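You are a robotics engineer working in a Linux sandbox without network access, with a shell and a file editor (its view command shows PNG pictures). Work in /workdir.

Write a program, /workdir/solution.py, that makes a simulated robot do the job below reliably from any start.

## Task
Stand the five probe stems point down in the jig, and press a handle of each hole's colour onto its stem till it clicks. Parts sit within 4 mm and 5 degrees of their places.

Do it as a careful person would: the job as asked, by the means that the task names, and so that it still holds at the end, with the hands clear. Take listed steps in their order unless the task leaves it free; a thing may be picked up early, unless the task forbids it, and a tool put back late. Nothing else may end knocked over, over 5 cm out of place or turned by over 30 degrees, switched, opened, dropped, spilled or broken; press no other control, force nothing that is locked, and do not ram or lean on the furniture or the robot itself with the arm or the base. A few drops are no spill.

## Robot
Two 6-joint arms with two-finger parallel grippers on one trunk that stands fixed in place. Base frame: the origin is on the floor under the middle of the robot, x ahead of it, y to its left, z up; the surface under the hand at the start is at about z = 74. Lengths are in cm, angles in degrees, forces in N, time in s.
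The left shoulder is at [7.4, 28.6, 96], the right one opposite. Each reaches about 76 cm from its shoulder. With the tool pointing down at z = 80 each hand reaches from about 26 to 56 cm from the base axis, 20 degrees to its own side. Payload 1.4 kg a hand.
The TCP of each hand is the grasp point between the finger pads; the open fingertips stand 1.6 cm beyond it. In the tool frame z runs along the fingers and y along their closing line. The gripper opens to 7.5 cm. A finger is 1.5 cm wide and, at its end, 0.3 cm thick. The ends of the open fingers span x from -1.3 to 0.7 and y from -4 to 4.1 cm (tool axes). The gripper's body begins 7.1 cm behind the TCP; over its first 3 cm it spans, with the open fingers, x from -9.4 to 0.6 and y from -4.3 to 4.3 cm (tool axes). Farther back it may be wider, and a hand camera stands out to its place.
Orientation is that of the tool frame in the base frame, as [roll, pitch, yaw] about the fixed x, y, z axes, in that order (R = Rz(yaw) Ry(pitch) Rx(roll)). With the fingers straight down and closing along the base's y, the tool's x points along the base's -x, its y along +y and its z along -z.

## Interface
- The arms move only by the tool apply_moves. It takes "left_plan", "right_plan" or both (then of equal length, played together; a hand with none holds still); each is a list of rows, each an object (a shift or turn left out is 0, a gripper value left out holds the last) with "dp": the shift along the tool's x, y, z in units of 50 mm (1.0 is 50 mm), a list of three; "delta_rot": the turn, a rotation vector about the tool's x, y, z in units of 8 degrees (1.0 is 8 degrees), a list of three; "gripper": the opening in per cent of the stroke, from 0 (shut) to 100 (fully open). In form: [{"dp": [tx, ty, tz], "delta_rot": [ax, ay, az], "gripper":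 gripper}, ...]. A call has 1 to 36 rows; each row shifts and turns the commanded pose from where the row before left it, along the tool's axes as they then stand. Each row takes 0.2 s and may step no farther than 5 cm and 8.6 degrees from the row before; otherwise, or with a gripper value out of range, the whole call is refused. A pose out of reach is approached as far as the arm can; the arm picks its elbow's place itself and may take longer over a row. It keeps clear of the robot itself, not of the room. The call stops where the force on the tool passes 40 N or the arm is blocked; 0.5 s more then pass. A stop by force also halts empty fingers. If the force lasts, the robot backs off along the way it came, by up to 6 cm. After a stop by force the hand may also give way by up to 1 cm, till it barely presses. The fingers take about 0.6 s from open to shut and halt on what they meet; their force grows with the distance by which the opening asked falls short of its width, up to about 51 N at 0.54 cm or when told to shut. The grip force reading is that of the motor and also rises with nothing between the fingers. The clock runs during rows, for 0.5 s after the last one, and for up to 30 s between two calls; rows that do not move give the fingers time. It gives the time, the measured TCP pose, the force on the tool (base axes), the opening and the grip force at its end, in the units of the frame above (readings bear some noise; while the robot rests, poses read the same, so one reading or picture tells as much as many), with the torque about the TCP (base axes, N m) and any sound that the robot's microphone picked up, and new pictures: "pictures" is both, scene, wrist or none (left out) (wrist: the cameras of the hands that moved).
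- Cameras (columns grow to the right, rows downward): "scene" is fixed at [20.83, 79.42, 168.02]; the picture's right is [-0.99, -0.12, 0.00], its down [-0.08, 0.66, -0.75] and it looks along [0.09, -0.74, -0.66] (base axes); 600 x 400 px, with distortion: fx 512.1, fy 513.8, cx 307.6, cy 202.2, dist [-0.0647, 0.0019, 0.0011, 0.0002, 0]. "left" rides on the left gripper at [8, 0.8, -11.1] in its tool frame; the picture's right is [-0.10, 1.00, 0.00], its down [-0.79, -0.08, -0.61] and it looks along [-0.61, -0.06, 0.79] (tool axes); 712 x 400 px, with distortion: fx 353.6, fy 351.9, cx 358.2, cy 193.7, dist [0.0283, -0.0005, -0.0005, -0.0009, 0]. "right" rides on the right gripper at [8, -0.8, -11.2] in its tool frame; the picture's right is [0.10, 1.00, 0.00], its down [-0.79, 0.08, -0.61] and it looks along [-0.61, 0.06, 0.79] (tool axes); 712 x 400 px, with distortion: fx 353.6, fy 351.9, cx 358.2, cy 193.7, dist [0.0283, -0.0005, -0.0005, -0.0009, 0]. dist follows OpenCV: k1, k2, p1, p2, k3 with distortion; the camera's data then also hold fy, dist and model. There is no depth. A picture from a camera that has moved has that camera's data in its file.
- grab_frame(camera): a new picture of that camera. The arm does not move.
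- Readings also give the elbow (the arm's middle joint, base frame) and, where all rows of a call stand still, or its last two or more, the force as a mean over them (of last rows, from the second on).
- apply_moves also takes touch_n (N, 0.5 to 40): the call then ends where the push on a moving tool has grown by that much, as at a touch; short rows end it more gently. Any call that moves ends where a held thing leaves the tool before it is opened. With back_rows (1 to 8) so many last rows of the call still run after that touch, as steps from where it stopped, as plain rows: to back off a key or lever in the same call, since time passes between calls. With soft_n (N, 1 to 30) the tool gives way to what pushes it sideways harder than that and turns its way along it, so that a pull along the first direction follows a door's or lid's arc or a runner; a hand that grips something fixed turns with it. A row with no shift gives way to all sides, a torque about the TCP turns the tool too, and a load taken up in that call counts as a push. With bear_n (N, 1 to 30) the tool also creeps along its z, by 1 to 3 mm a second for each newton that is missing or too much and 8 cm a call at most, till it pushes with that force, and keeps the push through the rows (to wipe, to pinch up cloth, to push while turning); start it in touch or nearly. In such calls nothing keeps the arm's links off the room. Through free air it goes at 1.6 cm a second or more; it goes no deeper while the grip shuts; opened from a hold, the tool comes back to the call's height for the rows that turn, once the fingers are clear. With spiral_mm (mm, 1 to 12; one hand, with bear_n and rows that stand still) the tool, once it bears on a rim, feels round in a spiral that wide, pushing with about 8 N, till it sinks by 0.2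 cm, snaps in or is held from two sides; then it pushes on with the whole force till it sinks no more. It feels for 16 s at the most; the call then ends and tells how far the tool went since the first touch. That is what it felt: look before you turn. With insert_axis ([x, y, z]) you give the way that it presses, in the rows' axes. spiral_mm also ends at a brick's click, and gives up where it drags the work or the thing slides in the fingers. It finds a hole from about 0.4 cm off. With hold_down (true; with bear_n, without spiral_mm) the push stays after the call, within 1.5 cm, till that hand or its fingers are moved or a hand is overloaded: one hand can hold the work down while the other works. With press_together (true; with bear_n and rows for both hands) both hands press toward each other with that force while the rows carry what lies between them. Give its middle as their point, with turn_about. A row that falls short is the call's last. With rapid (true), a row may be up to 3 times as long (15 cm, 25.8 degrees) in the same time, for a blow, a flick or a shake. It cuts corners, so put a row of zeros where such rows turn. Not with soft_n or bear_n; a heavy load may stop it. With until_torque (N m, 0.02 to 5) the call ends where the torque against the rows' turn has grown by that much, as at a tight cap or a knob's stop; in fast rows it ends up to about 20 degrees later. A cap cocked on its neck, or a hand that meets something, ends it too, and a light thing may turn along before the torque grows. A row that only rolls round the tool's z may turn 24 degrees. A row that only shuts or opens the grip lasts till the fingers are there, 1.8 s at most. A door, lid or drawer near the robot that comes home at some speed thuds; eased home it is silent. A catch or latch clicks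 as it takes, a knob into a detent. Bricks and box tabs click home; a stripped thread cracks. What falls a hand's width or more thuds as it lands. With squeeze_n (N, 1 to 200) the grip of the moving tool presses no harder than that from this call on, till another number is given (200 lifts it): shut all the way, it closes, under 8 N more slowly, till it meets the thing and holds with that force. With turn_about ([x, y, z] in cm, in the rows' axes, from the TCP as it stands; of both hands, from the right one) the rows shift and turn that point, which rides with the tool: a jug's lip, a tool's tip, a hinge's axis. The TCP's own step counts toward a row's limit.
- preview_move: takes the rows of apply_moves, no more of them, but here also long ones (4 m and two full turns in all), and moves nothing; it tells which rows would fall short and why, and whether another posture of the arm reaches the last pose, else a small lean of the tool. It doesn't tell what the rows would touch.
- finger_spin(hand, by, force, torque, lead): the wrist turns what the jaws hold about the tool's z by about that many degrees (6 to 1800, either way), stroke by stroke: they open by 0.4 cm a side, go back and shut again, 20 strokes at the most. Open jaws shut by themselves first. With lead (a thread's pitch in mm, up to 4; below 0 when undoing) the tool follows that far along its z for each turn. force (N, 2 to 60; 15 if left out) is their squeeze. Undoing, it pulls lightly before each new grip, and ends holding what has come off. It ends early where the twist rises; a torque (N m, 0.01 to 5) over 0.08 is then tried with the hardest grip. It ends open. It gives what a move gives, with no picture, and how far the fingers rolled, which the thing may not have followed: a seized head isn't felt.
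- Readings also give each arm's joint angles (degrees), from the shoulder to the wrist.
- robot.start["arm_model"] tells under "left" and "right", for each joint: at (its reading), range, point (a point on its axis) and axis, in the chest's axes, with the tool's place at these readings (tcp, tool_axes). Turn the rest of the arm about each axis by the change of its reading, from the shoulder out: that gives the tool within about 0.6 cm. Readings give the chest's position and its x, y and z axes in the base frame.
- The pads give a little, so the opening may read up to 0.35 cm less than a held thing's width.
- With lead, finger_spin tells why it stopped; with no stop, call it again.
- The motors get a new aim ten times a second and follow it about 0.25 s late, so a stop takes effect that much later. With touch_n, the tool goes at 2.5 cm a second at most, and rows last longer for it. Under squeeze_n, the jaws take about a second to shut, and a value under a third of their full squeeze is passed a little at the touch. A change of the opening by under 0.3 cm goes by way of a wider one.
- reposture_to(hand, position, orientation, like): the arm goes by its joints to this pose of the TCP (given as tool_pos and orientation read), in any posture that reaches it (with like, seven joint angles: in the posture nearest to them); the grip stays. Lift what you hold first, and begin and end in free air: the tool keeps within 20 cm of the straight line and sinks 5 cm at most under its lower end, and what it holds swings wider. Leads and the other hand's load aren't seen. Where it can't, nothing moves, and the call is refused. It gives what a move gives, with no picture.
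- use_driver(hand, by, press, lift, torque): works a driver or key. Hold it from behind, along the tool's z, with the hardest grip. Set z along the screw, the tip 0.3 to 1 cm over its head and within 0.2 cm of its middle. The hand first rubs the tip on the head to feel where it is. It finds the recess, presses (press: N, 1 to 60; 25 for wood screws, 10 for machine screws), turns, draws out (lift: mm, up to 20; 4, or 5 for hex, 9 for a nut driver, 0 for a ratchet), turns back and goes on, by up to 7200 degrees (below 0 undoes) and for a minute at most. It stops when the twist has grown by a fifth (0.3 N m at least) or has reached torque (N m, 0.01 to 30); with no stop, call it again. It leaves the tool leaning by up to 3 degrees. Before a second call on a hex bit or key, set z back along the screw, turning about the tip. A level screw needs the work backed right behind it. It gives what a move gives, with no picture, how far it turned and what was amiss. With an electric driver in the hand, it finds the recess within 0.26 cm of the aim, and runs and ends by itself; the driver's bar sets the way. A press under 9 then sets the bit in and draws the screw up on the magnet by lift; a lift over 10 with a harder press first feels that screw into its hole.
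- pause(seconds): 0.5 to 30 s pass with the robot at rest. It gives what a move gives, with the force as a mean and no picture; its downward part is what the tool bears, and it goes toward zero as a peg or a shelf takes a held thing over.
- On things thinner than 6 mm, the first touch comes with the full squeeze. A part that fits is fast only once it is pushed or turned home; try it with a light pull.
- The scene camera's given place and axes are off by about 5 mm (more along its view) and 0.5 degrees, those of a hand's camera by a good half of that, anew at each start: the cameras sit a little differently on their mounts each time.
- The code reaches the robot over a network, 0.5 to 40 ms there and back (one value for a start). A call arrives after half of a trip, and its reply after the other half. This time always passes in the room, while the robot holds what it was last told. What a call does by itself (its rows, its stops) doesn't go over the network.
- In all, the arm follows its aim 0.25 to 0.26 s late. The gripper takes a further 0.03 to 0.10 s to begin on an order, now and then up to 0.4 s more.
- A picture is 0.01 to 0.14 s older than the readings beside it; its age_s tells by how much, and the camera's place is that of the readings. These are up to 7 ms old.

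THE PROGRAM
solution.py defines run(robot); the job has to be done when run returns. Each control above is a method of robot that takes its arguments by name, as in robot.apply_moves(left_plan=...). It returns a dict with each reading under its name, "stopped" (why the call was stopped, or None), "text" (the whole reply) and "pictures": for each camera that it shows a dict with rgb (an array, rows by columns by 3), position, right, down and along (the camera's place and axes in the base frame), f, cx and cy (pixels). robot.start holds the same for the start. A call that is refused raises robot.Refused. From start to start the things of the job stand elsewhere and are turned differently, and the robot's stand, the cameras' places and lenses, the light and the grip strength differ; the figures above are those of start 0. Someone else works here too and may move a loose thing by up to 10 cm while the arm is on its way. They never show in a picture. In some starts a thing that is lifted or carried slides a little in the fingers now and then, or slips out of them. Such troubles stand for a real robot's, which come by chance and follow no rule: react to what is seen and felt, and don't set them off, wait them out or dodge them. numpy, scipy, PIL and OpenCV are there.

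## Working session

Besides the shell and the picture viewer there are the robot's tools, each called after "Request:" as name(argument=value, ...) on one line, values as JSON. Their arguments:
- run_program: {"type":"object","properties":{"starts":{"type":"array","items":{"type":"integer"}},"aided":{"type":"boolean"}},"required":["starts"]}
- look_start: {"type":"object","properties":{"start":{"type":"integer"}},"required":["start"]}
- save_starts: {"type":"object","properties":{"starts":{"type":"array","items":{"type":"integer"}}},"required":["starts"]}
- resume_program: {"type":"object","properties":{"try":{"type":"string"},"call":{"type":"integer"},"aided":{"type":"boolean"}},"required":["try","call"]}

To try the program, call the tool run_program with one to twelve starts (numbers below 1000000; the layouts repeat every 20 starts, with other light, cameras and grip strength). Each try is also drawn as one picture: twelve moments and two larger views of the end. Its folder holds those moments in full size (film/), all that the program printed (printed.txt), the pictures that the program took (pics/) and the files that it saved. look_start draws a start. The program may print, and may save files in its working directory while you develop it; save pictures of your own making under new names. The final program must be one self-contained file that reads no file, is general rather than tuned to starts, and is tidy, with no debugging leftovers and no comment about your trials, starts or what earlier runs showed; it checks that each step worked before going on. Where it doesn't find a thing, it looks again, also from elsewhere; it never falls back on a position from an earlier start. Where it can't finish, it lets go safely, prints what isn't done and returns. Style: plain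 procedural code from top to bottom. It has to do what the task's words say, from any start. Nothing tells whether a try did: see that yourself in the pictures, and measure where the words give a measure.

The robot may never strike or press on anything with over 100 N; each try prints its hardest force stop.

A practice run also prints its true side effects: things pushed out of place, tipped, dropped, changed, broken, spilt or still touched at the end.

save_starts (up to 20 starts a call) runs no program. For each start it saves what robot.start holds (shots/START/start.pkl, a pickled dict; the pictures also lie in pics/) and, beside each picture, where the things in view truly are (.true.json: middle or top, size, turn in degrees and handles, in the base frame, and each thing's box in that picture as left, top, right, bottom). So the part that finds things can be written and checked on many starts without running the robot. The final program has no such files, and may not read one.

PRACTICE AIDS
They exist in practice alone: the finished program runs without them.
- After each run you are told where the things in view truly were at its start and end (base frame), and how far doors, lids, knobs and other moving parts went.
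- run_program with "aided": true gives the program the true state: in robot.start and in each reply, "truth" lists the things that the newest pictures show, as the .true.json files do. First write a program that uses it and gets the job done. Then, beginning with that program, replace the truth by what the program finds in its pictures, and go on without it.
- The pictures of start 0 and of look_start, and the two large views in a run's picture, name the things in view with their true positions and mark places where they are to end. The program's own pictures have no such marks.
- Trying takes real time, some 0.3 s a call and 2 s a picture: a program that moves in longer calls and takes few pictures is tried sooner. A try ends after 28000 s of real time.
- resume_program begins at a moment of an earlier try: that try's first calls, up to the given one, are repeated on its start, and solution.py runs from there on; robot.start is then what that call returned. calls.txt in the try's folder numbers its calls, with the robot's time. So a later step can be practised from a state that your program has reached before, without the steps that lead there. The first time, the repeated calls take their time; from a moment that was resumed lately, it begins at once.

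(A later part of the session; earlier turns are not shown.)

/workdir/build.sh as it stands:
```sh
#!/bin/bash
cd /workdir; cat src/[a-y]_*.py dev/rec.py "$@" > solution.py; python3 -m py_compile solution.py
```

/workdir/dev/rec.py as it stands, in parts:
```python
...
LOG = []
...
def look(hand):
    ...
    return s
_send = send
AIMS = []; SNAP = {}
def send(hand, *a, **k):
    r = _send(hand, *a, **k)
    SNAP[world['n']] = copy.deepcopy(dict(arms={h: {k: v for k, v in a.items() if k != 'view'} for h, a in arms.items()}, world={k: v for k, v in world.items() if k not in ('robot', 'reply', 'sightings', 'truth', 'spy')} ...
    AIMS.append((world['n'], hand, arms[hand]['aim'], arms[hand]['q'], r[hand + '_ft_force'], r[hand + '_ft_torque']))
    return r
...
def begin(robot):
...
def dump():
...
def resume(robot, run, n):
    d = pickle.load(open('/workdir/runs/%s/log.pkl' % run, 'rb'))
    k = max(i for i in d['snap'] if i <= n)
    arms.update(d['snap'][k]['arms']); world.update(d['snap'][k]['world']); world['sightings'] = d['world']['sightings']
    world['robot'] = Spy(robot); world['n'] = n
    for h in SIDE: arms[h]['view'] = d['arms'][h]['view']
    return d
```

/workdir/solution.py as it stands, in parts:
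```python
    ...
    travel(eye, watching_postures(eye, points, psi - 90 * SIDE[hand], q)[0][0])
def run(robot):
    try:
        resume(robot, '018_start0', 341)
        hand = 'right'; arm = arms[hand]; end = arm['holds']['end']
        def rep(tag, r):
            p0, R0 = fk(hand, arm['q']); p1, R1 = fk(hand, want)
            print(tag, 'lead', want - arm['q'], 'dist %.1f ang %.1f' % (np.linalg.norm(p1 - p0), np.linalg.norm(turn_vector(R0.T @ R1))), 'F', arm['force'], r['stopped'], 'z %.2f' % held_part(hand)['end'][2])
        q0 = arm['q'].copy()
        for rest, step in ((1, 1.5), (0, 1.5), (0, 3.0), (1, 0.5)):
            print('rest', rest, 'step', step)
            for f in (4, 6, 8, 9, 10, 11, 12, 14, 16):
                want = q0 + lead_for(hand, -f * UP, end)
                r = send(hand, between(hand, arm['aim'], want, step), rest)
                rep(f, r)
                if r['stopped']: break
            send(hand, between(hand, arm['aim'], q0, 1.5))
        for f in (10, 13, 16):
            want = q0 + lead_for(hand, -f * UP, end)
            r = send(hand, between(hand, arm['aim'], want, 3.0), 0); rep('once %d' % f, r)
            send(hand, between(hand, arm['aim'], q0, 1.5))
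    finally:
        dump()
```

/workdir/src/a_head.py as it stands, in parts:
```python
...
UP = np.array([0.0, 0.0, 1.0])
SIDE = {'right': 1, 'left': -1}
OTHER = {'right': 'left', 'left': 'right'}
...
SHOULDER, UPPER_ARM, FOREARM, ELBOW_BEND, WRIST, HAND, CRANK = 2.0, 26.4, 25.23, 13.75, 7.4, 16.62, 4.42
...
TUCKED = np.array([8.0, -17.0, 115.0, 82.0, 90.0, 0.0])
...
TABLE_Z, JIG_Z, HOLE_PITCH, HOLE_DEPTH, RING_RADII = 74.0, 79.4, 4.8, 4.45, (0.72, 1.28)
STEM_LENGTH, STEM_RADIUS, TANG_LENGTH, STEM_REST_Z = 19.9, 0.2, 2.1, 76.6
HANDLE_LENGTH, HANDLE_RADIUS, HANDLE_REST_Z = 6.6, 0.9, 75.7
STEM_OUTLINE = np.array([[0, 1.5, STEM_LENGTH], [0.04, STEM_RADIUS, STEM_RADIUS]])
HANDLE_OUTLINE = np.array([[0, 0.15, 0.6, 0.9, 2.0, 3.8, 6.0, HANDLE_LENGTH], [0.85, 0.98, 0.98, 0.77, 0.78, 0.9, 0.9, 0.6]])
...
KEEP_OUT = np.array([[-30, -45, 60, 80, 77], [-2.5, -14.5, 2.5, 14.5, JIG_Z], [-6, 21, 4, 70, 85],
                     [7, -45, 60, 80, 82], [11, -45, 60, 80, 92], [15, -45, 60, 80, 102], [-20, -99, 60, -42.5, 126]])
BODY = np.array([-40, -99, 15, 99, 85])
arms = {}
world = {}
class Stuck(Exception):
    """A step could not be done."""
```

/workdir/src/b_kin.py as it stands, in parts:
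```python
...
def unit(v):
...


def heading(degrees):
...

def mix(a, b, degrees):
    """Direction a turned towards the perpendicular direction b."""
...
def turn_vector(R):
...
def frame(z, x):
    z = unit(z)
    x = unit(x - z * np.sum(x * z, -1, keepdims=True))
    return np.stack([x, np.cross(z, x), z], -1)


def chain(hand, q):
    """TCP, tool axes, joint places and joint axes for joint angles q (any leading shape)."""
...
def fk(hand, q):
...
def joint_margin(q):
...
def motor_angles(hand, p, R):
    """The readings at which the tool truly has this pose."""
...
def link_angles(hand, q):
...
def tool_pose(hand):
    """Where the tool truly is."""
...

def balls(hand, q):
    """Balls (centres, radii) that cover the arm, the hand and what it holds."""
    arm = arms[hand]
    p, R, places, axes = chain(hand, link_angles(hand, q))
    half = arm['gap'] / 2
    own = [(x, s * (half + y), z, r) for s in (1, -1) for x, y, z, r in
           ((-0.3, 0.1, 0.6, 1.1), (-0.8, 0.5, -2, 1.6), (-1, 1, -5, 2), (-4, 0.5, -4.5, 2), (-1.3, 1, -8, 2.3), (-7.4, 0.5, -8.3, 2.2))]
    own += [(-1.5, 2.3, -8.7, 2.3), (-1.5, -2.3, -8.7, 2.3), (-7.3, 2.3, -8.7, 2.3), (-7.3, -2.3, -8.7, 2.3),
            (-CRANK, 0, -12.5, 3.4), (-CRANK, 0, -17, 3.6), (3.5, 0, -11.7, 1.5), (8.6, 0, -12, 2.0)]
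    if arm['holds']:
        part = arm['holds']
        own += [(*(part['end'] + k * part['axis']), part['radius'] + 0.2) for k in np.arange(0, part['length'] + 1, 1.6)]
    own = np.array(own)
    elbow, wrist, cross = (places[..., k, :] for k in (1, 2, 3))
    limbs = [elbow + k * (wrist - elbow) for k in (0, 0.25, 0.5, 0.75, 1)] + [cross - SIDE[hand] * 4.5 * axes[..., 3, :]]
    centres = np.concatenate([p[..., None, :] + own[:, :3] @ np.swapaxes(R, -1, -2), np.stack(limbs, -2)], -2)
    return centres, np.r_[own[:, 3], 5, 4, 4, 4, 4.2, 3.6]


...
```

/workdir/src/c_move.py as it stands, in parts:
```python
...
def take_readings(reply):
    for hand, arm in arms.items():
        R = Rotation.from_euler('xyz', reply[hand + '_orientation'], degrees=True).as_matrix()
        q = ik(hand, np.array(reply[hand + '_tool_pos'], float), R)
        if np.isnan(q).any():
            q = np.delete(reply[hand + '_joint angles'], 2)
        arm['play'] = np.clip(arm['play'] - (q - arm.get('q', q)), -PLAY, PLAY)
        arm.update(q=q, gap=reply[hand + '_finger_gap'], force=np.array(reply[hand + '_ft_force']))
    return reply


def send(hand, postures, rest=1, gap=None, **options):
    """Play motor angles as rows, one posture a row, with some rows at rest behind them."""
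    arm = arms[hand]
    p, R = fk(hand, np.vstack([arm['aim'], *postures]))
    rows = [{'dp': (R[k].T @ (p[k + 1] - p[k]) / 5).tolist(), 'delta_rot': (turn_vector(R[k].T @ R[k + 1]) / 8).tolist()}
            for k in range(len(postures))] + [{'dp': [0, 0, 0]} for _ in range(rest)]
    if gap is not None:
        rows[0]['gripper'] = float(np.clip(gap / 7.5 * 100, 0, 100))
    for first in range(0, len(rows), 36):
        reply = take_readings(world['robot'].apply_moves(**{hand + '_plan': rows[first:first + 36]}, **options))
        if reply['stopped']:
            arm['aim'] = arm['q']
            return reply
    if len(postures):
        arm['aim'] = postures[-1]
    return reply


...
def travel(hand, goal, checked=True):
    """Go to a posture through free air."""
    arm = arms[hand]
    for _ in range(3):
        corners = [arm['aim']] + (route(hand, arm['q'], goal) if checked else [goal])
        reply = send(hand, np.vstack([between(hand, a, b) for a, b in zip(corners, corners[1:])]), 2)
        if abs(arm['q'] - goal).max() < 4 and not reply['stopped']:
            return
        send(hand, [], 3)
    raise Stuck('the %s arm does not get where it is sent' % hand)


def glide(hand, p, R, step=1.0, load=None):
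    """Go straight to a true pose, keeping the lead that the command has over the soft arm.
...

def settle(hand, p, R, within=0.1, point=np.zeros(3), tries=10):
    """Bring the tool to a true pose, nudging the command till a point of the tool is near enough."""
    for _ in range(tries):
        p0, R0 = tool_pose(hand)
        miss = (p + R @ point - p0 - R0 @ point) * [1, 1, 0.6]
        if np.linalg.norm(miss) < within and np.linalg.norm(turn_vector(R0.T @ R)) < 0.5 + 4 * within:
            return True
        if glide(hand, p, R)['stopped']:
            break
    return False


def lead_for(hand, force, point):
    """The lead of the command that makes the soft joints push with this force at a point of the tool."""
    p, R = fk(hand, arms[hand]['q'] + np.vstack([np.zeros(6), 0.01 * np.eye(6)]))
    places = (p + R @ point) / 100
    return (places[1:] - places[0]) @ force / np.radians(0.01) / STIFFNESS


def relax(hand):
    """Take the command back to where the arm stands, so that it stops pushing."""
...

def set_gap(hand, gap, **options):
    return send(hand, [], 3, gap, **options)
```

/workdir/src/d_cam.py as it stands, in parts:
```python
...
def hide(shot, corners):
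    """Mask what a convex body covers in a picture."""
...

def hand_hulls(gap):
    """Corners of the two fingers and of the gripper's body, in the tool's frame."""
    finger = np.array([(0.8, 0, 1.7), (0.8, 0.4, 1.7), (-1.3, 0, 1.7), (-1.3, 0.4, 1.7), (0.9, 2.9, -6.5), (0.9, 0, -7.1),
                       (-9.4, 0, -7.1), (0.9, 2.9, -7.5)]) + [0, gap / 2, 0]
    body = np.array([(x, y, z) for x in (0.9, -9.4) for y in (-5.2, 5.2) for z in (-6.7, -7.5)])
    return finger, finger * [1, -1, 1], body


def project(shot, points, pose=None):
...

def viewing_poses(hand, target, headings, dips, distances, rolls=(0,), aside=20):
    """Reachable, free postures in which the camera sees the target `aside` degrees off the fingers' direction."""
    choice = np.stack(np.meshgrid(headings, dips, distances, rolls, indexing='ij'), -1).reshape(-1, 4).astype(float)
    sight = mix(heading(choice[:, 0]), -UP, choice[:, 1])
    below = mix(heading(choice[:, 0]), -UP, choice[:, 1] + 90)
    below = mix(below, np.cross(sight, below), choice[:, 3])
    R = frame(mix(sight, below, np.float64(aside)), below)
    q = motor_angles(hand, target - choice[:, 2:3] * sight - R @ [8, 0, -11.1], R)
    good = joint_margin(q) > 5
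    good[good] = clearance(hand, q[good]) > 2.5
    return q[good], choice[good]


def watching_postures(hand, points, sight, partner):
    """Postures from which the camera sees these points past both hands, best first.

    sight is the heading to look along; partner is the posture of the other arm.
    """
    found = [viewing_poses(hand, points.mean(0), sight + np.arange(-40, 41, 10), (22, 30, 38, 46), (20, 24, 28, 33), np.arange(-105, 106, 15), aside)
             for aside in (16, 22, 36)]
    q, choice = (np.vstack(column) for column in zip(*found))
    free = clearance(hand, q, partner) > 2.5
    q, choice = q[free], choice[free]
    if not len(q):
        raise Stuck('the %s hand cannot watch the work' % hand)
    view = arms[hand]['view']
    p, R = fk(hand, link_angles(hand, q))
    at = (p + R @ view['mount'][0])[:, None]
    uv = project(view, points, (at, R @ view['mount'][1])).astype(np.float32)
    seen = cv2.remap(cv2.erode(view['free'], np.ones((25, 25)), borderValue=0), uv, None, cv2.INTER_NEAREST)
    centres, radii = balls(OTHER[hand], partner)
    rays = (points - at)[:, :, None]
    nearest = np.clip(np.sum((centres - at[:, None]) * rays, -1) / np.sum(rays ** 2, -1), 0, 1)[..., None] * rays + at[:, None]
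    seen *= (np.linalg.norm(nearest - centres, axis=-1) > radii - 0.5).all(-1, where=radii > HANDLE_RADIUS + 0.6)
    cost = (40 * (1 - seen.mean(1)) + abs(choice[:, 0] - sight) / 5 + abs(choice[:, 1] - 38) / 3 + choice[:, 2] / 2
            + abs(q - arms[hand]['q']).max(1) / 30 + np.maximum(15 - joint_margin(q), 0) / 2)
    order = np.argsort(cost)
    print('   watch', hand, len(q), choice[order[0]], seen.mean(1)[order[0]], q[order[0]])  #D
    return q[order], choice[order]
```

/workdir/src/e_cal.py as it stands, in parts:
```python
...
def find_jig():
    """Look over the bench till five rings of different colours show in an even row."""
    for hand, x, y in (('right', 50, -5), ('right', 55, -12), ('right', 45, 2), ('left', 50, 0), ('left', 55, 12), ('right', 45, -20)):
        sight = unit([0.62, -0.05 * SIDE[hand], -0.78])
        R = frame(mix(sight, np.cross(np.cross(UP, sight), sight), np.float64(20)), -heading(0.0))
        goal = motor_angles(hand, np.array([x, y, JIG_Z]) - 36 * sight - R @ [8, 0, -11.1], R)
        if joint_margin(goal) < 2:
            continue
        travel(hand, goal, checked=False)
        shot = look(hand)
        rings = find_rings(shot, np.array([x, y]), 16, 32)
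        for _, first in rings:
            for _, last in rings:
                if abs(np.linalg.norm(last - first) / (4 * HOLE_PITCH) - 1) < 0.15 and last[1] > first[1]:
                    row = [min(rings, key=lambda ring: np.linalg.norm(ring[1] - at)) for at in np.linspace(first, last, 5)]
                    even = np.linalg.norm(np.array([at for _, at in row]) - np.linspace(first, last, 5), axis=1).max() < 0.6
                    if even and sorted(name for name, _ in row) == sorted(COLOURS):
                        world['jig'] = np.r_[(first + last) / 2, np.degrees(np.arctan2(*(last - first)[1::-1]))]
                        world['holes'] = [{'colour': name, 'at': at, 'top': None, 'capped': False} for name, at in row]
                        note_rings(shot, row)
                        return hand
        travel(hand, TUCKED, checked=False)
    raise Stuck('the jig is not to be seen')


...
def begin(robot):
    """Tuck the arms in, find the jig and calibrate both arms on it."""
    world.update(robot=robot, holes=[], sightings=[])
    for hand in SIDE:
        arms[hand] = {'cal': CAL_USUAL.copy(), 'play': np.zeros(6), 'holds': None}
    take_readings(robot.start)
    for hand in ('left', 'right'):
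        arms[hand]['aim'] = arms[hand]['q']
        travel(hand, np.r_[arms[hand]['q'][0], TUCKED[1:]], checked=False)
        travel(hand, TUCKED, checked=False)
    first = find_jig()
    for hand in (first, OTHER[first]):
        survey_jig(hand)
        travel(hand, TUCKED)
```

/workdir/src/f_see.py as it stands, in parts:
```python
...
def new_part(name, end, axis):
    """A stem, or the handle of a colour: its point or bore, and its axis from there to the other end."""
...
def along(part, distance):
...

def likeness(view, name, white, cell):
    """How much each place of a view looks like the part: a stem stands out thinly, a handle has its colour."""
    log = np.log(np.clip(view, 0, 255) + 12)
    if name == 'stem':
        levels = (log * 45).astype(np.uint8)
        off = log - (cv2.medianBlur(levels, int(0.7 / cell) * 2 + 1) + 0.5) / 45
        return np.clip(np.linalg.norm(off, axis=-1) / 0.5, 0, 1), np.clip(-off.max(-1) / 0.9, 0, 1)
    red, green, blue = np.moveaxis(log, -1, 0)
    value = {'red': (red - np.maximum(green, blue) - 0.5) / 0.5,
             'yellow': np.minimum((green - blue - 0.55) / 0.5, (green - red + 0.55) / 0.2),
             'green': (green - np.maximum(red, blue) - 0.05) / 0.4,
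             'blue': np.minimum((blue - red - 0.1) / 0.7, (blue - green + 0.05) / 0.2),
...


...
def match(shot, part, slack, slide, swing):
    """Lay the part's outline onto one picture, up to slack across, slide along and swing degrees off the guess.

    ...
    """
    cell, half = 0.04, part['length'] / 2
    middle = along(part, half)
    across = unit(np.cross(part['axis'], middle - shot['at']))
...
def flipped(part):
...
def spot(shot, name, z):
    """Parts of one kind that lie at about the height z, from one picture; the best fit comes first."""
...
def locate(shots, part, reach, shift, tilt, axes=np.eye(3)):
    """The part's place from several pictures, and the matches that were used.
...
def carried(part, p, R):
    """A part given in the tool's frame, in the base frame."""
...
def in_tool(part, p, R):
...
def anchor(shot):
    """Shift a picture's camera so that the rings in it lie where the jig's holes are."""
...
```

```bash
cd /workdir && cp -r src src_v1 && python3 - <<'E'
import re
def sub(path, old, new, count=1):
    s=open(path).read()
    assert old in s, (path, old)
    open(path,'w').write(s.replace(old,new,count))

# ---- head
sub('src/a_head.py',"HANDLE_LENGTH, HANDLE_RADIUS, HANDLE_REST_Z = 6.6, 0.9, 75.7\n",
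"HANDLE_LENGTH, HANDLE_RADIUS, HANDLE_REST_Z, BORE_DEPTH = 6.6, 0.9, 75.7, 2.45\nOPEN_GAP = 3.0\n")

# ---- kinematics
sub('src/b_kin.py',"""    z = unit(z)
    x = unit(x""","""    z, x = np.broadcast_arrays(unit(z), x)
    x = unit(x""")
s=open('src/b_kin.py').read()
i=s.index('def balls(')
s=s[:i]+'''def balls(hand, q, bare=False):
    """Balls (centres, radii) that cover the arm, the hand and what it holds; bare: the hand just opened."""
    arm = arms[hand]
    p, R, places, axes = chain(hand, link_angles(hand, q))
    half = (OPEN_GAP if bare else arm['gap']) / 2
    own = [(x, s * (half + y), z, r) for s in (1, -1) for x, y, z, r in
           ((-0.3, 0, 0.7, 0.9), (-0.6, 0.2, -1.5, 1.25), (-2.6, 0, -2, 1.2), (-0.8, 0.6, -4, 1.6), (-4, 0.3, -4.5, 1.8),
            (-1.2, 1, -7.5, 2.3), (-7.4, 0.5, -8.3, 2.2))]
    own += [(-1.5, 2.3, -8.7, 2.3), (-1.5, -2.3, -8.7, 2.3), (-7.3, 2.3, -8.7, 2.3), (-7.3, -2.3, -8.7, 2.3),
            (-CRANK, 0, -12.5, 3.4), (-CRANK, 0, -17, 3.6), (3.5, 0, -11.7, 1.5), (8.6, 0, -12, 2.0)]
    if arm['holds'] and not bare:
        part = arm['holds']
        own += [(*(part['end'] + k * part['axis']), part['radius'] + 0.2) for k in np.linspace(0, part['length'], 14)]
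    own = np.array(own)
    elbow, wrist, cross = (places[..., k, :] for k in (1, 2, 3))
    limbs = [elbow + k * (wrist - elbow) for k in (0, 0.25, 0.5, 0.75, 1)] + [cross - SIDE[hand] * 4.5 * axes[..., 3, :]]
    centres = np.concatenate([p[..., None, :] + own[:, :3] @ np.swapaxes(R, -1, -2), np.stack(limbs, -2)], -2)
    return centres, np.r_[own[:, 3], 5, 4, 4, 4, 4.2, 3.6]


def probes(spare=None):
    """What stands in the jig, as (foot, height of the top, radius); the hole spare is left out."""
    top = JIG_Z - HOLE_DEPTH + STEM_LENGTH
    return [(hole['at'], top + hole['capped'] * (HANDLE_LENGTH - BORE_DEPTH), 1.2 if hole['capped'] else 0.45)
            for hole in world['holes'] if hole['filled'] and hole is not spare]


def obstacles(spare=None):
    """Boxes with rounded edges, the table first: (back, right, front, left, top, rounding)."""
    boxes = np.vstack([KEEP_OUT + np.r_[world['jig'][:2], world['jig'][:2], 0], BODY])
    return np.vstack([np.c_[boxes, 0 * boxes[:, 0]]] + [np.r_[at[:2], at[:2], top - radius / 2, radius] for at, top, radius in probes(spare)])


def clearance(hand, q, other_q=None, boxes=None):
    """The least distance of the arm from the obstacles and the other arm; with boxes, of the bare hand from these."""
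    centres, radii = balls(hand, q, boxes is not None)
    boxes = obstacles() if boxes is None else boxes
    c = centres[..., None, :]
    outside = np.maximum(np.maximum(np.c_[boxes[:, :2], 0 * boxes[:, 0]] - c, c - boxes[:, 2:5]), 0)
    room = (np.linalg.norm(outside, axis=-1) - boxes[:, 5]).min(-1)
    others, sizes = balls(OTHER[hand], arms[OTHER[hand]]['q'] if other_q is None else other_q)
    apart = (np.linalg.norm(c - others, axis=-1) - sizes - 1.5).min(-1)
    return np.nan_to_num((np.minimum(room, apart) - radii).min(-1), nan=-99)
'''
open('src/b_kin.py','w').write(s)

# ---- moving
sub('src/c_move.py',"""        arm.update(q=q, gap=reply[hand + '_finger_gap'], force=np.array(reply[hand + '_ft_force']))
    return reply
""","""        arm.update(q=q, gap=reply[hand + '_finger_gap'], force=np.array(reply[hand + '_ft_force']))
    world['snapped'] |= any(sound in str(reply.get('heard')) for sound in ('snap', 'click'))
    return reply


def check_holds():
    \"\"\"Notice a part that has left the fingers, and note where to look for it.\"\"\"
    for hand, arm in arms.items():
        if arm['holds'] and arm['gap'] < 0.6 * arm['holds']['radius']:
            world['likely'][arm['holds']['name']] = tool_pose(hand)[0][:2]
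            arm['holds'] = None
            raise Stuck('the part slipped out of the %s hand' % hand)
""")
sub('src/c_move.py',"""        if reply['stopped']:
            arm['aim'] = arm['q']
            return reply
    if len(postures):
        arm['aim'] = postures[-1]
    return reply
""","""        if reply['stopped']:
            break
    arm['aim'] = arm['q'] if reply['stopped'] else postures[-1] if len(postures) else arm['aim']
    check_holds()
    return reply
""")
sub('src/c_move.py','''    """Go to a posture through free air."""
    arm = arms[hand]
    for _ in range(3):
''','''    """Go to a posture through free air."""
    arm = arms[hand]
    if max(abs(arm['aim'] - goal).max(), abs(arm['q'] - goal).max() - 4) < 0.1:
        return
    for _ in range(3):
''')
s=open('src/c_move.py').read()
i=s.index('def settle('); j=s.index('def lead_for(')
s=s[:i]+s[j:]
s=s.replace('''def set_gap(hand, gap, **options):
    return send(hand, [], 3, gap, **options)
''','''def set_gap(hand, gap):
    if abs(arms[hand]['gap'] - gap) > 0.2:
        send(hand, [], 3, gap)
''')
open('src/c_move.py','w').write(s)

# ---- cameras
sub('src/d_cam.py','def hand_hulls(gap):','''def hide_probes(shot, spare=None):
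    """Mask the probes that stand in the jig."""
    circle = heading(np.arange(0.0, 360, 45))
    for at, top, radius in probes(spare):
        hide(shot, np.vstack([at + 0.3 * circle, np.r_[at[:2], top] + 0.5 * circle]))
        hide(shot, np.vstack([np.r_[at[:2], z] + radius * circle for z in (top - HANDLE_LENGTH, top)]))
    return shot


def hand_hulls(gap):''')
s=open('src/d_cam.py').read()
i=s.index('def watching_postures(')
s=s[:i]+'''def watching_postures(hand, hole, points, sight, partners):
    """Postures from which the camera sees these points over a hole, best first, with their headings.

    sight is the heading to look along; partners are the postures that the other arm goes through.
    """
    found = [viewing_poses(hand, points.mean(0), sight + np.arange(-40, 41, 10), (22, 30, 38, 46), (20, 24, 28, 33), np.arange(-105, 106, 15), aside)
             for aside in (16, 22, 36)]
    q, choice = (np.vstack(column) for column in zip(*found))
    for partner in partners:
        free = clearance(hand, q, partner) > 2
        q, choice = q[free], choice[free]
    if not len(q):
        raise Stuck('the %s hand cannot watch the work' % hand)
    view = arms[hand]['view']
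    p, R = fk(hand, link_angles(hand, q))
    at = (p + R @ view['mount'][0])[:, None]
    uv = project(view, points, (at, R @ view['mount'][1])).astype(np.float32)
    seen = cv2.remap(cv2.erode(view['free'], np.ones((25, 25)), borderValue=0), uv, None, cv2.INTER_NEAREST)
    centres, radii = balls(OTHER[hand], partners[0], True)
    blocks = [np.c_[centres, radii - 0.5][radii > 1.5]]
    for foot, top, radius in probes(hole):
        blocks += [np.r_[foot[:2], z, 0.6 + (radius if z > top - HANDLE_LENGTH else 0.2)] for z in np.arange(top, JIG_Z, -1.2)]
    blocks = np.vstack(blocks)
    rays = (points - at)[:, :, None]
    nearest = np.clip(np.sum((blocks[:, :3] - at[:, None]) * rays, -1) / np.sum(rays ** 2, -1), 0, 1)[..., None] * rays + at[:, None]
    seen *= (np.linalg.norm(nearest - blocks[:, :3], axis=-1) > blocks[:, 3]).all(-1)
    cost = (40 * (1 - seen.mean(1)) + abs(choice[:, 0] - sight) / 5 + abs(choice[:, 1] - 38) / 3 + choice[:, 2] / 2
            + abs(q - arms[hand]['q']).max(1) / 30 + np.maximum(15 - joint_margin(q), 0) / 2)
    order = np.argsort(cost)
    print('   watch', hand, len(q), 'sight', sight, choice[order[0]], 'seen %.2f' % seen.mean(1)[order[0]], q[order[0]])  #D
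    return q[order], choice[order, 0]
'''
open('src/d_cam.py','w').write(s)

sub('src/e_cal.py',"'top': None, 'capped': False","'filled': False, 'capped': False")
sub('src/e_cal.py',"world.update(robot=robot, holes=[], sightings=[])","world.update(robot=robot, holes=[], sightings=[], likely={}, failed=[], nudge={}, snapped=False)")
E
cat > src/g_pick.py <<'E'


# ---------------------------------------------------------------- finding a part and picking it up

def holding_pose(held, end, axis, toward):
    """The tool's pose that has a held part's end at this place and along axis, with the fingers pointing toward."""
    R = frame(axis, toward) @ frame(held['axis'], UP).T
    return end - R @ held['end'], R


def seat_of(hole):
    """Where the next part's end meets its seat, and how far it goes in."""
    if hole['filled']:
        return hole['at'] + (STEM_LENGTH - HOLE_DEPTH) * UP, BORE_DEPTH
    return hole['at'], HOLE_DEPTH - 0.8


def choose_heading(hand, held, hole):
    """The cost and the direction of the fingers with which a part so held best goes into its seat."""
    mouth, depth = seat_of(hole)
    angles = np.arange(-50.0, 51, 5)
    p, R = holding_pose(held, mouth, UP, heading(angles))
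    q = np.array([motor_angles(hand, p + height * UP, R) for height in (4, -depth)])
    margin = joint_margin(q).min(0)
    room = clearance(hand, q, TUCKED, obstacles(hole)).min(0)
    cost = abs(angles - 20 * SIDE[hand]) / 4 + np.maximum(15 - margin, 0) + 15 * np.maximum(1.2 - room, 0)
    cost[(margin < 5) | (room < 0)] = np.inf
    return cost.min(), angles[np.argmin(cost)]


def choose_grip(part, hole):
    """The hand, the part's place in it and the fingers' direction that suit both the part and its seat."""
    stem = part['name'] == 'stem'
    down = frame(part['axis'], -UP)[:, 0]
    rolls = np.array([0.0, 8, -8, 16, -16, 24, -24])
    towards = mix(down, np.cross(part['axis'], down), rolls)
    flat = stem and along(part, STEM_LENGTH / 2)[2] < TABLE_Z + 1.3
    options = []
    for hand in SIDE:
        for lean in (0, 10, 20) if stem else (0, 10, 20, 30):
            axis = -mix(heading(0.0), UP, lean)
            held = new_part(part['name'], 0.4 * UP - (12 - 0.135 * lean) * axis if stem else -3 * axis, axis)
            p, R = holding_pose(held, part['end'], part['axis'], towards)
            q = np.array([motor_angles(hand, p - height * towards, R) for height in (0, 7)])
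            margin = joint_margin(q).min(0)
            room = clearance(hand, q, TUCKED, obstacles()[1:]).min(0)
            cost = (choose_heading(hand, held, hole)[0] + np.maximum(15 - margin, 0) + 4 * np.maximum(3.5 - room, 0)
                    + abs(rolls) * (0.5 if stem and not flat else 1) + abs(lean - (5 if flat else 20)) / (2 if stem else 3))
            for k in np.flatnonzero((margin > 4) & (room > 0) & np.isfinite(cost)):
                key = (hand, lean, rolls[k])
                blame = sum(sum(a == b for a, b in zip(key, failed)) ** 2 for failed in world['failed'])
                options.append((cost[k] + 2 * blame, key, held, towards[k]))
    if not options:
        raise Stuck('no hand reaches the %s as it lies' % title(part['name']))
    print('   grip', min(options, key=lambda option: option[0])[:2], len(options))  #D
    return min(options, key=lambda option: option[0])[1:]


def title(name):
    return name if name == 'stem' else name + ' handle'


def overview(place):
    """The hand and the posture for a steep look at a place of the table."""
    options = []
    for hand in SIDE:
        bearing = np.degrees(np.arctan2(place[1] + 30 * SIDE[hand], place[0]))
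        q, choice = viewing_poses(hand, np.r_[place, TABLE_Z + 2], np.arange(-60, 61, 15), (55, 65, 75, 85), (30, 36), other_q=TUCKED)
        cost = (abs(choice[:, 0]) / 5 + abs(choice[:, 1] - 75) / 2 - choice[:, 2] / 2 + np.maximum(15 - joint_margin(q), 0) / 2
                + abs(bearing) / 3 + 5 * (abs(arms[OTHER[hand]]['q'] - TUCKED).max() > 5))
        options += [(cost.min(), hand, q[np.argmin(cost)])] if len(q) else []
    return min(options, key=lambda option: option[0], default=(0, None, None))[1:]


def search(name, shunned):
    """Look over the table, from the likeliest place outward, till a part of this kind shows."""
    likely = world['likely'].get(name, world['likely'].get('handle'))
    if likely is None:
        likely = world['jig'][:2] + [-14, -14 if name == 'stem' else 12]
    places = [np.array([x, y]) for x in world['jig'][0] + np.arange(-26, 7, 8) for y in np.arange(-32, 33, 16)]
    places.sort(key=lambda place: np.linalg.norm((place - likely) * [1, 0.7]))
    for place in [likely] + [place for place in places if np.linalg.norm(place - likely) > 4]:
        hand, posture = overview(place)
        if hand is None:
            continue
        travel(OTHER[hand], TUCKED)
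        travel(hand, posture)
        set_gap(hand, OPEN_GAP)
        found = spot(hide_probes(look(hand)), name, STEM_REST_Z if name == 'stem' else HANDLE_REST_Z)
        print('   survey', len(LOG) - 1, hand, place, [(middle_of(m['part'])[:2], brief(m)) for m in found[:6]])  #D
        for m in found:
            new = all(np.linalg.norm(middle_of(m['part']) - at) > 1.5 for at in shunned)
            if new and m['share'] > 0.7 and m['fit'] > (0.2 if name == 'black' else 0.35) and m['end_fit'] > 0.2:
                return m['part']
    raise Stuck('no %s is to be seen' % title(name))


def examine(part, hole):
    """Fix a lying part's place from two near views; None if it is not where it was seen."""
    (hand, _, _), held, toward = choose_grip(part, hole)
    p, R = holding_pose(held, part['end'], part['axis'], toward)
    sides = motor_angles(hand, p - 8 * toward + np.outer((6, -6, 4, -4), R[:, 1]), R)
    ease = np.minimum(np.minimum(joint_margin(sides) / 2, clearance(hand, sides, TUCKED)), [3.2, 3.2, 3, 3])
    if ease.max() < 0.5:
        raise Stuck('there is no room to look at the %s' % title(part['name']))
    travel(OTHER[hand], TUCKED)
    shots = []
    for posture in (sides[np.argmax(ease)], motor_angles(hand, p - 7 * toward, R)):
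        travel(hand, posture)
        set_gap(hand, OPEN_GAP)
        shots.append(hide_probes(look(hand)))
    both = [locate(shots, guess, (1.3, 1.8, 7), (2, 2, 2), (10, 10, 10)) for guess in (part, flipped(part))]
    part, matches = max(both, key=lambda found: sum(m['fit'] * m['share'] for m in found[1]))
    print('   examine', len(LOG) - 1, hand, middle_of(part), part['axis'], [[brief(m) for m in ms] for _, ms in both]); truth(part)  #D
    least = 0.22 if part['name'] == 'black' else 0.35
    if len(matches) < 2 or min(m['fit'] for m in matches) < least or max(m['end_fit'] for m in matches) < 0.2:
        return None
    height = middle_of(part)[2]
    for level in (STEM_REST_Z if part['name'] == 'stem' else HANDLE_REST_Z, TABLE_Z + part['radius']):
        if abs(height - level) < 0.45 and abs(part['axis'][2]) * part['length'] < 0.7:
            part = new_part(part['name'], np.r_[part['end'][:2], level], part['axis'] * [1, 1, 0])
            return locate(shots[1:], part, (0.4, 0.4, 2), (1, 1, 0.02), (5, 5, 0.1))[0]
    return part if TABLE_Z - 1 < height < JIG_Z + 3 else None


def grasp(part, hole):
    """Take a lying part and lift it; returns the hand, or None if the part has been moved meanwhile."""
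    key, held, toward = choose_grip(part, hole)
    hand, arm = key[0], arms[key[0]]
    world['failed'].append(key)
    p, R = holding_pose(held, part['end'], part['axis'], toward)
    p0, R0 = tool_pose(hand)
    if np.linalg.norm(p - 7 * toward - p0) > 2.5 or np.linalg.norm(turn_vector(R0.T @ R)) > 5:
        travel(OTHER[hand], TUCKED)
        travel(hand, motor_angles(hand, p - 7 * toward, R))
        set_gap(hand, OPEN_GAP)
    for height in (5, 3.2):
        glide(hand, p - height * toward, R)
    near, matches = locate([hide_probes(look(hand))], part, (0.8, 0.8, 5), (1, 1, 0.02), (5, 5, 0.1))
    print('   low', len(LOG) - 1, middle_of(near) - middle_of(part), [brief(m) for m in matches])  #D
    if not matches or np.linalg.norm(middle_of(near) - middle_of(part)) > 0.7:
        glide(hand, p - 7 * toward, R)
        return None
    p, R = holding_pose(held, near['end'], near['axis'], toward)
    for height in (2, 1, 0):
        glide(hand, p - height * toward, R)
    short = np.linalg.norm(tool_pose(hand)[0] - p)
    print('   down', world['n'], (tool_pose(hand)[0] - p) @ R, arm['force'])  #D
    if short < 1.6:
        set_gap(hand, 0)
    print('   shut', arm['gap'], (tool_pose(hand)[0] - p) @ R)  #D
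    if not 0.55 * near['radius'] * 2 < arm['gap'] < near['radius'] * 2 + 0.25:
        set_gap(hand, OPEN_GAP)
        glide(hand, p - 7 * toward, R)
        raise Stuck('the fingers did not close on the %s' % title(part['name']))
    held = in_tool(near, *tool_pose(hand))
    arm['holds'] = new_part(part['name'], held['end'] * [1, 0, 1], held['axis'] * [1, 0, 1])
    arm['source'] = (near, toward)
    glide(hand, p - 8 * toward, R)
    pose = tool_pose(hand)
    seen, matches = locate([hide_probes(look(hand))], carried(arm['holds'], *pose), (0.35, 0.4, 2), (0.1, 0.15, 0.03), (0.3, 0.7, 0.3), pose[1])
    arm['holds'] = in_tool(seen, *pose)
    print('   lifted', len(LOG) - 1, arm['holds']['end'], arm['holds']['axis'], [brief(m) for m in matches])  #D
    return hand


def fetch(name, hole):
    """Find a part and pick it up; returns the hand that holds it."""
    shunned = []
    for _ in range(8):
        seen = search(name, shunned)
        part = examine(seen, hole)
        if part is None:
            shunned.append(middle_of(seen))
            continue
        world['likely'][name if name == 'stem' else 'handle'] = middle_of(part)[:2]
        hand = grasp(part, hole)
        if hand:
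            return hand
    raise Stuck('the %s is not where it seems to be' % title(name))


def lay_back(hand):
    """Put the held part down where it was taken from."""
    arm = arms[hand]
    part, toward = arm['source']
    p, R = holding_pose(arm['holds'], part['end'], part['axis'], toward)
    travel(OTHER[hand], TUCKED)
    travel(hand, motor_angles(hand, p - 7 * toward, R))
    for height in (4, 2, 0.8, 0):
        glide(hand, p - height * toward, R)
    arm['holds'] = None
    set_gap(hand, OPEN_GAP)
    glide(hand, p - 7 * toward, R)
E
rm src/g_do.py
cat > src/h_fit.py <<'E'


# ---------------------------------------------------------------- fitting a held part to its seat

def held_part(hand):
    return carried(arms[hand]['holds'], *tool_pose(hand))


def standing_stem(hole):
    return new_part('stem', hole['at'] - HOLE_DEPTH * UP, UP)


def move_end(hand, end, toward, step=0.35, load=None):
    """Bring the held part's end to a place, with the part upright."""
    return glide(hand, *holding_pose(arms[hand]['holds'], end, UP, toward), step, load)


def measure(hand, hole):
    """See with the other hand's camera how the part lies in the fingers; returns the seat's mouth, or None."""
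    arm = arms[hand]
    shot = hide_probes(anchor(look(OTHER[hand])), hole)
    pose = tool_pose(hand)
    tries = []
    for reach in ((0.7, 1.0, 5), (1.8, 2.5, 24)):
        part, matches = locate([shot], held_part(hand), reach, (0.5, 0.02, 0.4), (6, 0.1, 6), pose[1])
        tries += [(m['fit'], part) for m in matches]
        print('   measure', len(LOG) - 1, in_tool(part, *pose)['end'] - arm['holds']['end'], np.degrees(in_tool(part, *pose)['axis'] - arm['holds']['axis']), [brief(m) for m in matches])  #D
        if tries and tries[0][0] > 0.4:
            break
    if not tries or max(fit for fit, _ in tries) < 0.25:
        return None
    part = max(tries, key=lambda found: found[0])[1]
    arm['holds'] = in_tool(part, *pose)
    if not hole['filled']:
        return hole['at']
    shots = [shot, hide_probes(look(hand), hole)]
    for each in shots:
        hide(each, np.vstack([along(part, s) + heading(np.arange(0.0, 360, 45)) for s in (0, HANDLE_LENGTH)]))
    stem, matches = locate(shots, standing_stem(hole), (0.6, 0.6, 2), (0.12, 0.12, 0.4), (0.8, 0.8, 0.8))
    print('   stem', along(stem, STEM_LENGTH) - seat_of(hole)[0], [(m['hand'], brief(m)) for m in matches])  #D
    return along(stem, STEM_LENGTH)


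def push_in(hand, mouth, toward, depth, most):
    """Lower the held part into the mouth of its seat; once it is in, push with up to most newtons. Returns how deep it got."""
    arm = arms[hand]
    force, stuck, touched, deep = 0, False, False, (mouth - held_part(hand)['end'])[2]
    for _ in range(50):
        lead = fk(hand, np.array([arm['aim'], arm['q']]))
        spare = min(9.6 - np.linalg.norm(lead[0][0] - lead[0][1]), (19.2 - np.linalg.norm(turn_vector(lead[1][0].T @ lead[1][1]))) / 2)
        more = max(min(1.0 + force / 6, (most if deep > 0.9 else 2.0) - force, spare), 0) * stuck
        load = lead_for(hand, -more * UP, arm['holds']['end']) if touched else None
        reply = move_end(hand, mouth - (deep + 0.6 * (not stuck)) * UP, toward, load=load)
        gone = (mouth - held_part(hand)['end'])[2] - deep
        deep, force = deep + gone, force + more
        print('      push', world['n'], 'deep %.2f force %.1f' % (deep, force), 'off', (held_part(hand)['end'] - mouth)[:2], 'tilt', np.degrees(held_part(hand)['axis'])[:2], 'lead', arm['aim'] - arm['q'], 'F', arm['force'])  #D
        if world['snapped'] or deep >= depth or reply['stopped'] or (stuck and more < 0.1 and gone < 0.05):
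            break
        if stuck:
            force = max(force - 1.5 * max(gone - 0.1, 0), 0)
        stuck = gone < 0.25 and deep > -0.9
        touched = touched or stuck
    return deep


def let_go(hand, toward):
    """Open the fingers at the seat and draw the hand back."""
    arm = arms[hand]
    stem = arm['holds']['name'] == 'stem'
    arm['holds'] = None
    relax(hand)
    set_gap(hand, 2.2 if stem else OPEN_GAP - 0.2)
    p, R = tool_pose(hand)
    glide(hand, p - 5 * toward + (4 if stem else 1) * UP, R)


def mount(hand, hole):
    """Carry the held part over its seat, line it up under the other hand's camera and push it home."""
    arm, eye = arms[hand], OTHER[hand]
    name = arm['holds']['name']
    mouth, depth = seat_of(hole)
    cost, angle = choose_heading(hand, arm['holds'], hole)
    if not np.isfinite(cost):
        raise Stuck('the %s cannot be fitted as it is held' % title(name))
    toward = heading(angle)
    p, R = holding_pose(arm['holds'], mouth, UP, toward)
    postures = motor_angles(hand, p + np.outer((2, 4.5, -depth), UP), R)
    travel(hand, postures[1])
    heights = np.arange(0, 24, 1.5) if name == 'stem' else np.r_[-9:10:1.5, -1, 0.5, 1, 2]
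    views, sights = watching_postures(eye, hole, mouth + np.outer(heights, UP), angle - 90 * SIDE[hand], postures)
    nudges = [np.array(nudge) for nudge in ((0, 0), (0, 0.35), (0, -0.35), (0, 0), (0, 0.7), (0, -0.7), (0.35, 0), (-0.35, 0))]
    unseen = 0
    while nudges:
        travel(eye, views[0])
        for heights in ((3.8, 3.1), (2.4, 1.7)):
            for height in heights:
                move_end(hand, mouth + height * UP, toward)
            seen = measure(hand, hole)
            if seen is None and unseen < 2:
                break
            if seen is not None:
                mouth = seen + nudges[0] @ [toward, np.cross(UP, toward)]
        else:
            world['snapped'] = False
            deep = push_in(hand, mouth, toward, depth + 1.2 * hole['filled'], 3 if name == 'stem' else 14)
            print('   PUSHED', name, 'nudge', nudges[0], 'deep %.2f' % deep, world['snapped'])  #D
            if name == 'stem' and deep > 2 or name != 'stem' and (world['snapped'] or 1.5 < deep < depth + 1.2):
                let_go(hand, toward)
                return
            nudges.pop(0)
            relax(hand)
            seen = mouth
        move_end(hand, held_part(hand)['end'] * [1, 1, 0] + (mouth[2] + 4.5) * UP, toward, 0.7)
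        if seen is None:
            unseen += 1
            other = abs(sights - sights[0]) > 15
            views, sights = (views[other], sights[other]) if other.any() else (views, sights)
    raise Stuck('the %s does not find its seat' % title(name))


def shows(shot, hole, name):
    """Whether a picture shows this part in its final place over a hole."""
    part = standing_stem(hole)
    if name == 'stem':
        circle = heading(np.arange(0.0, 360, 45))
        hide(shot, np.vstack([hole['at'] + circle, hole['at'] - 5 * UP + circle]))
    else:
        part = new_part(name, along(part, STEM_LENGTH - BORE_DEPTH), UP)
    m = match(shot, part, 0.7, 1.6, 3)
    off = (m['part']['end'] - part['end'])[2]
    print('   shows', len(LOG) - 1, name, brief(m), 'off %.2f' % off)  #D
    return m['fit'] > 0.25 and m['share'] > 0.2 and abs(off) < (1.2 if name == 'stem' else 0.7)


# ---------------------------------------------------------------- the job

def make_safe():
    """Put down what the hands hold and tuck the arms in."""
    for hand in sorted(SIDE, key=lambda hand: arms[hand]['holds'] is not None):
        for _ in range(2):
            try:
                if arms[hand]['holds']:
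                    lay_back(hand)
                travel(hand, TUCKED)
                break
            except (Stuck, world['robot'].Refused) as trouble:
                print('While clearing the %s arm: %s.' % (hand, trouble))


def fit_part(name, hole):
    """Fetch a part and fit it at a hole, trying anew after a mishap."""
    world['failed'] = []
    for _ in range(5):
        try:
            print('==', name, hole['colour'], 'n', world['n'], 't', world['t'])  #D
            hand = fetch(name, hole)
            mount(hand, hole)
            seen = shows(hide_probes(anchor(look(OTHER[hand])), hole), hole, name)
            hole['filled' if name == 'stem' else 'capped'] = True
            travel(OTHER[hand], TUCKED)
            return
        except (Stuck, world['robot'].Refused) as trouble:
            print('At the %s hole: %s.' % (hole['colour'], trouble))
            make_safe()
            if hole['filled' if name == 'stem' else 'capped']:
                return


def job(robot):
    try:
        begin(robot)
    except (Stuck, robot.Refused) as trouble:
        print('Nothing is done: %s.' % trouble)
        return
    for hole in world['holes']:
        fit_part('stem', hole)
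    for hole in world['holes']:
        if hole['filled']:
            fit_part(hole['colour'], hole)
    make_safe()
    for hole in world['holes']:
        if not hole['capped']:
            print('Not done: the %s hole lacks its %s.' % (hole['colour'], 'handle' if hole['filled'] else 'stem and handle'))
E
python3 - <<'E'
def sub(path, old, new, count=1):
    s=open(path).read()
    assert old in s, (path, old)
    open(path,'w').write(s.replace(old,new,count))
import os; os.chdir('/workdir')
sub('src/d_cam.py',"rolls=(0,), aside=20):","rolls=(0,), aside=20, other_q=None):")
sub('src/d_cam.py',"good[good] = clearance(hand, q[good]) > 2.5","good[good] = clearance(hand, q[good], other_q) > 2.5")
sub('src/d_cam.py',"np.arange(-105, 106, 15), aside)\n             for","np.arange(-105, 106, 15), aside, partners[0])\n             for")
sub('src/f_see.py',"def likeness(","def middle_of(part):\n    return along(part, part['length'] / 2)\n\n\ndef likeness(")
sub('src/f_see.py',"middle = along(part, half)","middle = middle_of(part)")
s=open('dev/rec.py').read()
s=s.replace("_send = send","""def brief(m):
    return 'f%.2f s%.2f e%.2f' % (m['fit'], m['share'], m['end_fit'])
def truth(part):
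    c = [t for t in world.get('truth', []) if t['name'] == ('probe stem' if part['name'] == 'stem' else part['name'] + ' handle')]
    if c:
        t = min(c, key=lambda t: np.linalg.norm(np.array(t['centre']) - middle_of(part))); print('      truth', {k: t[k] for k in ('centre', 'yaw', 'tilt') if k in t})
_send = send""")
s=s.replace("""    r = _send(hand, *a, **k)
    SNAP""","""    r = _send(hand, *a, **k)
    if len(SNAP) < 100000: SNAP""")
open('dev/rec.py','w').write(s)
open('dev/full.py','w').write('''
def run(robot):
    try:
        job(robot)
    finally:
        dump()
''')
E
./build.sh dev/full.py && wc -l solution.py
```

```text
1213 solution.py
```

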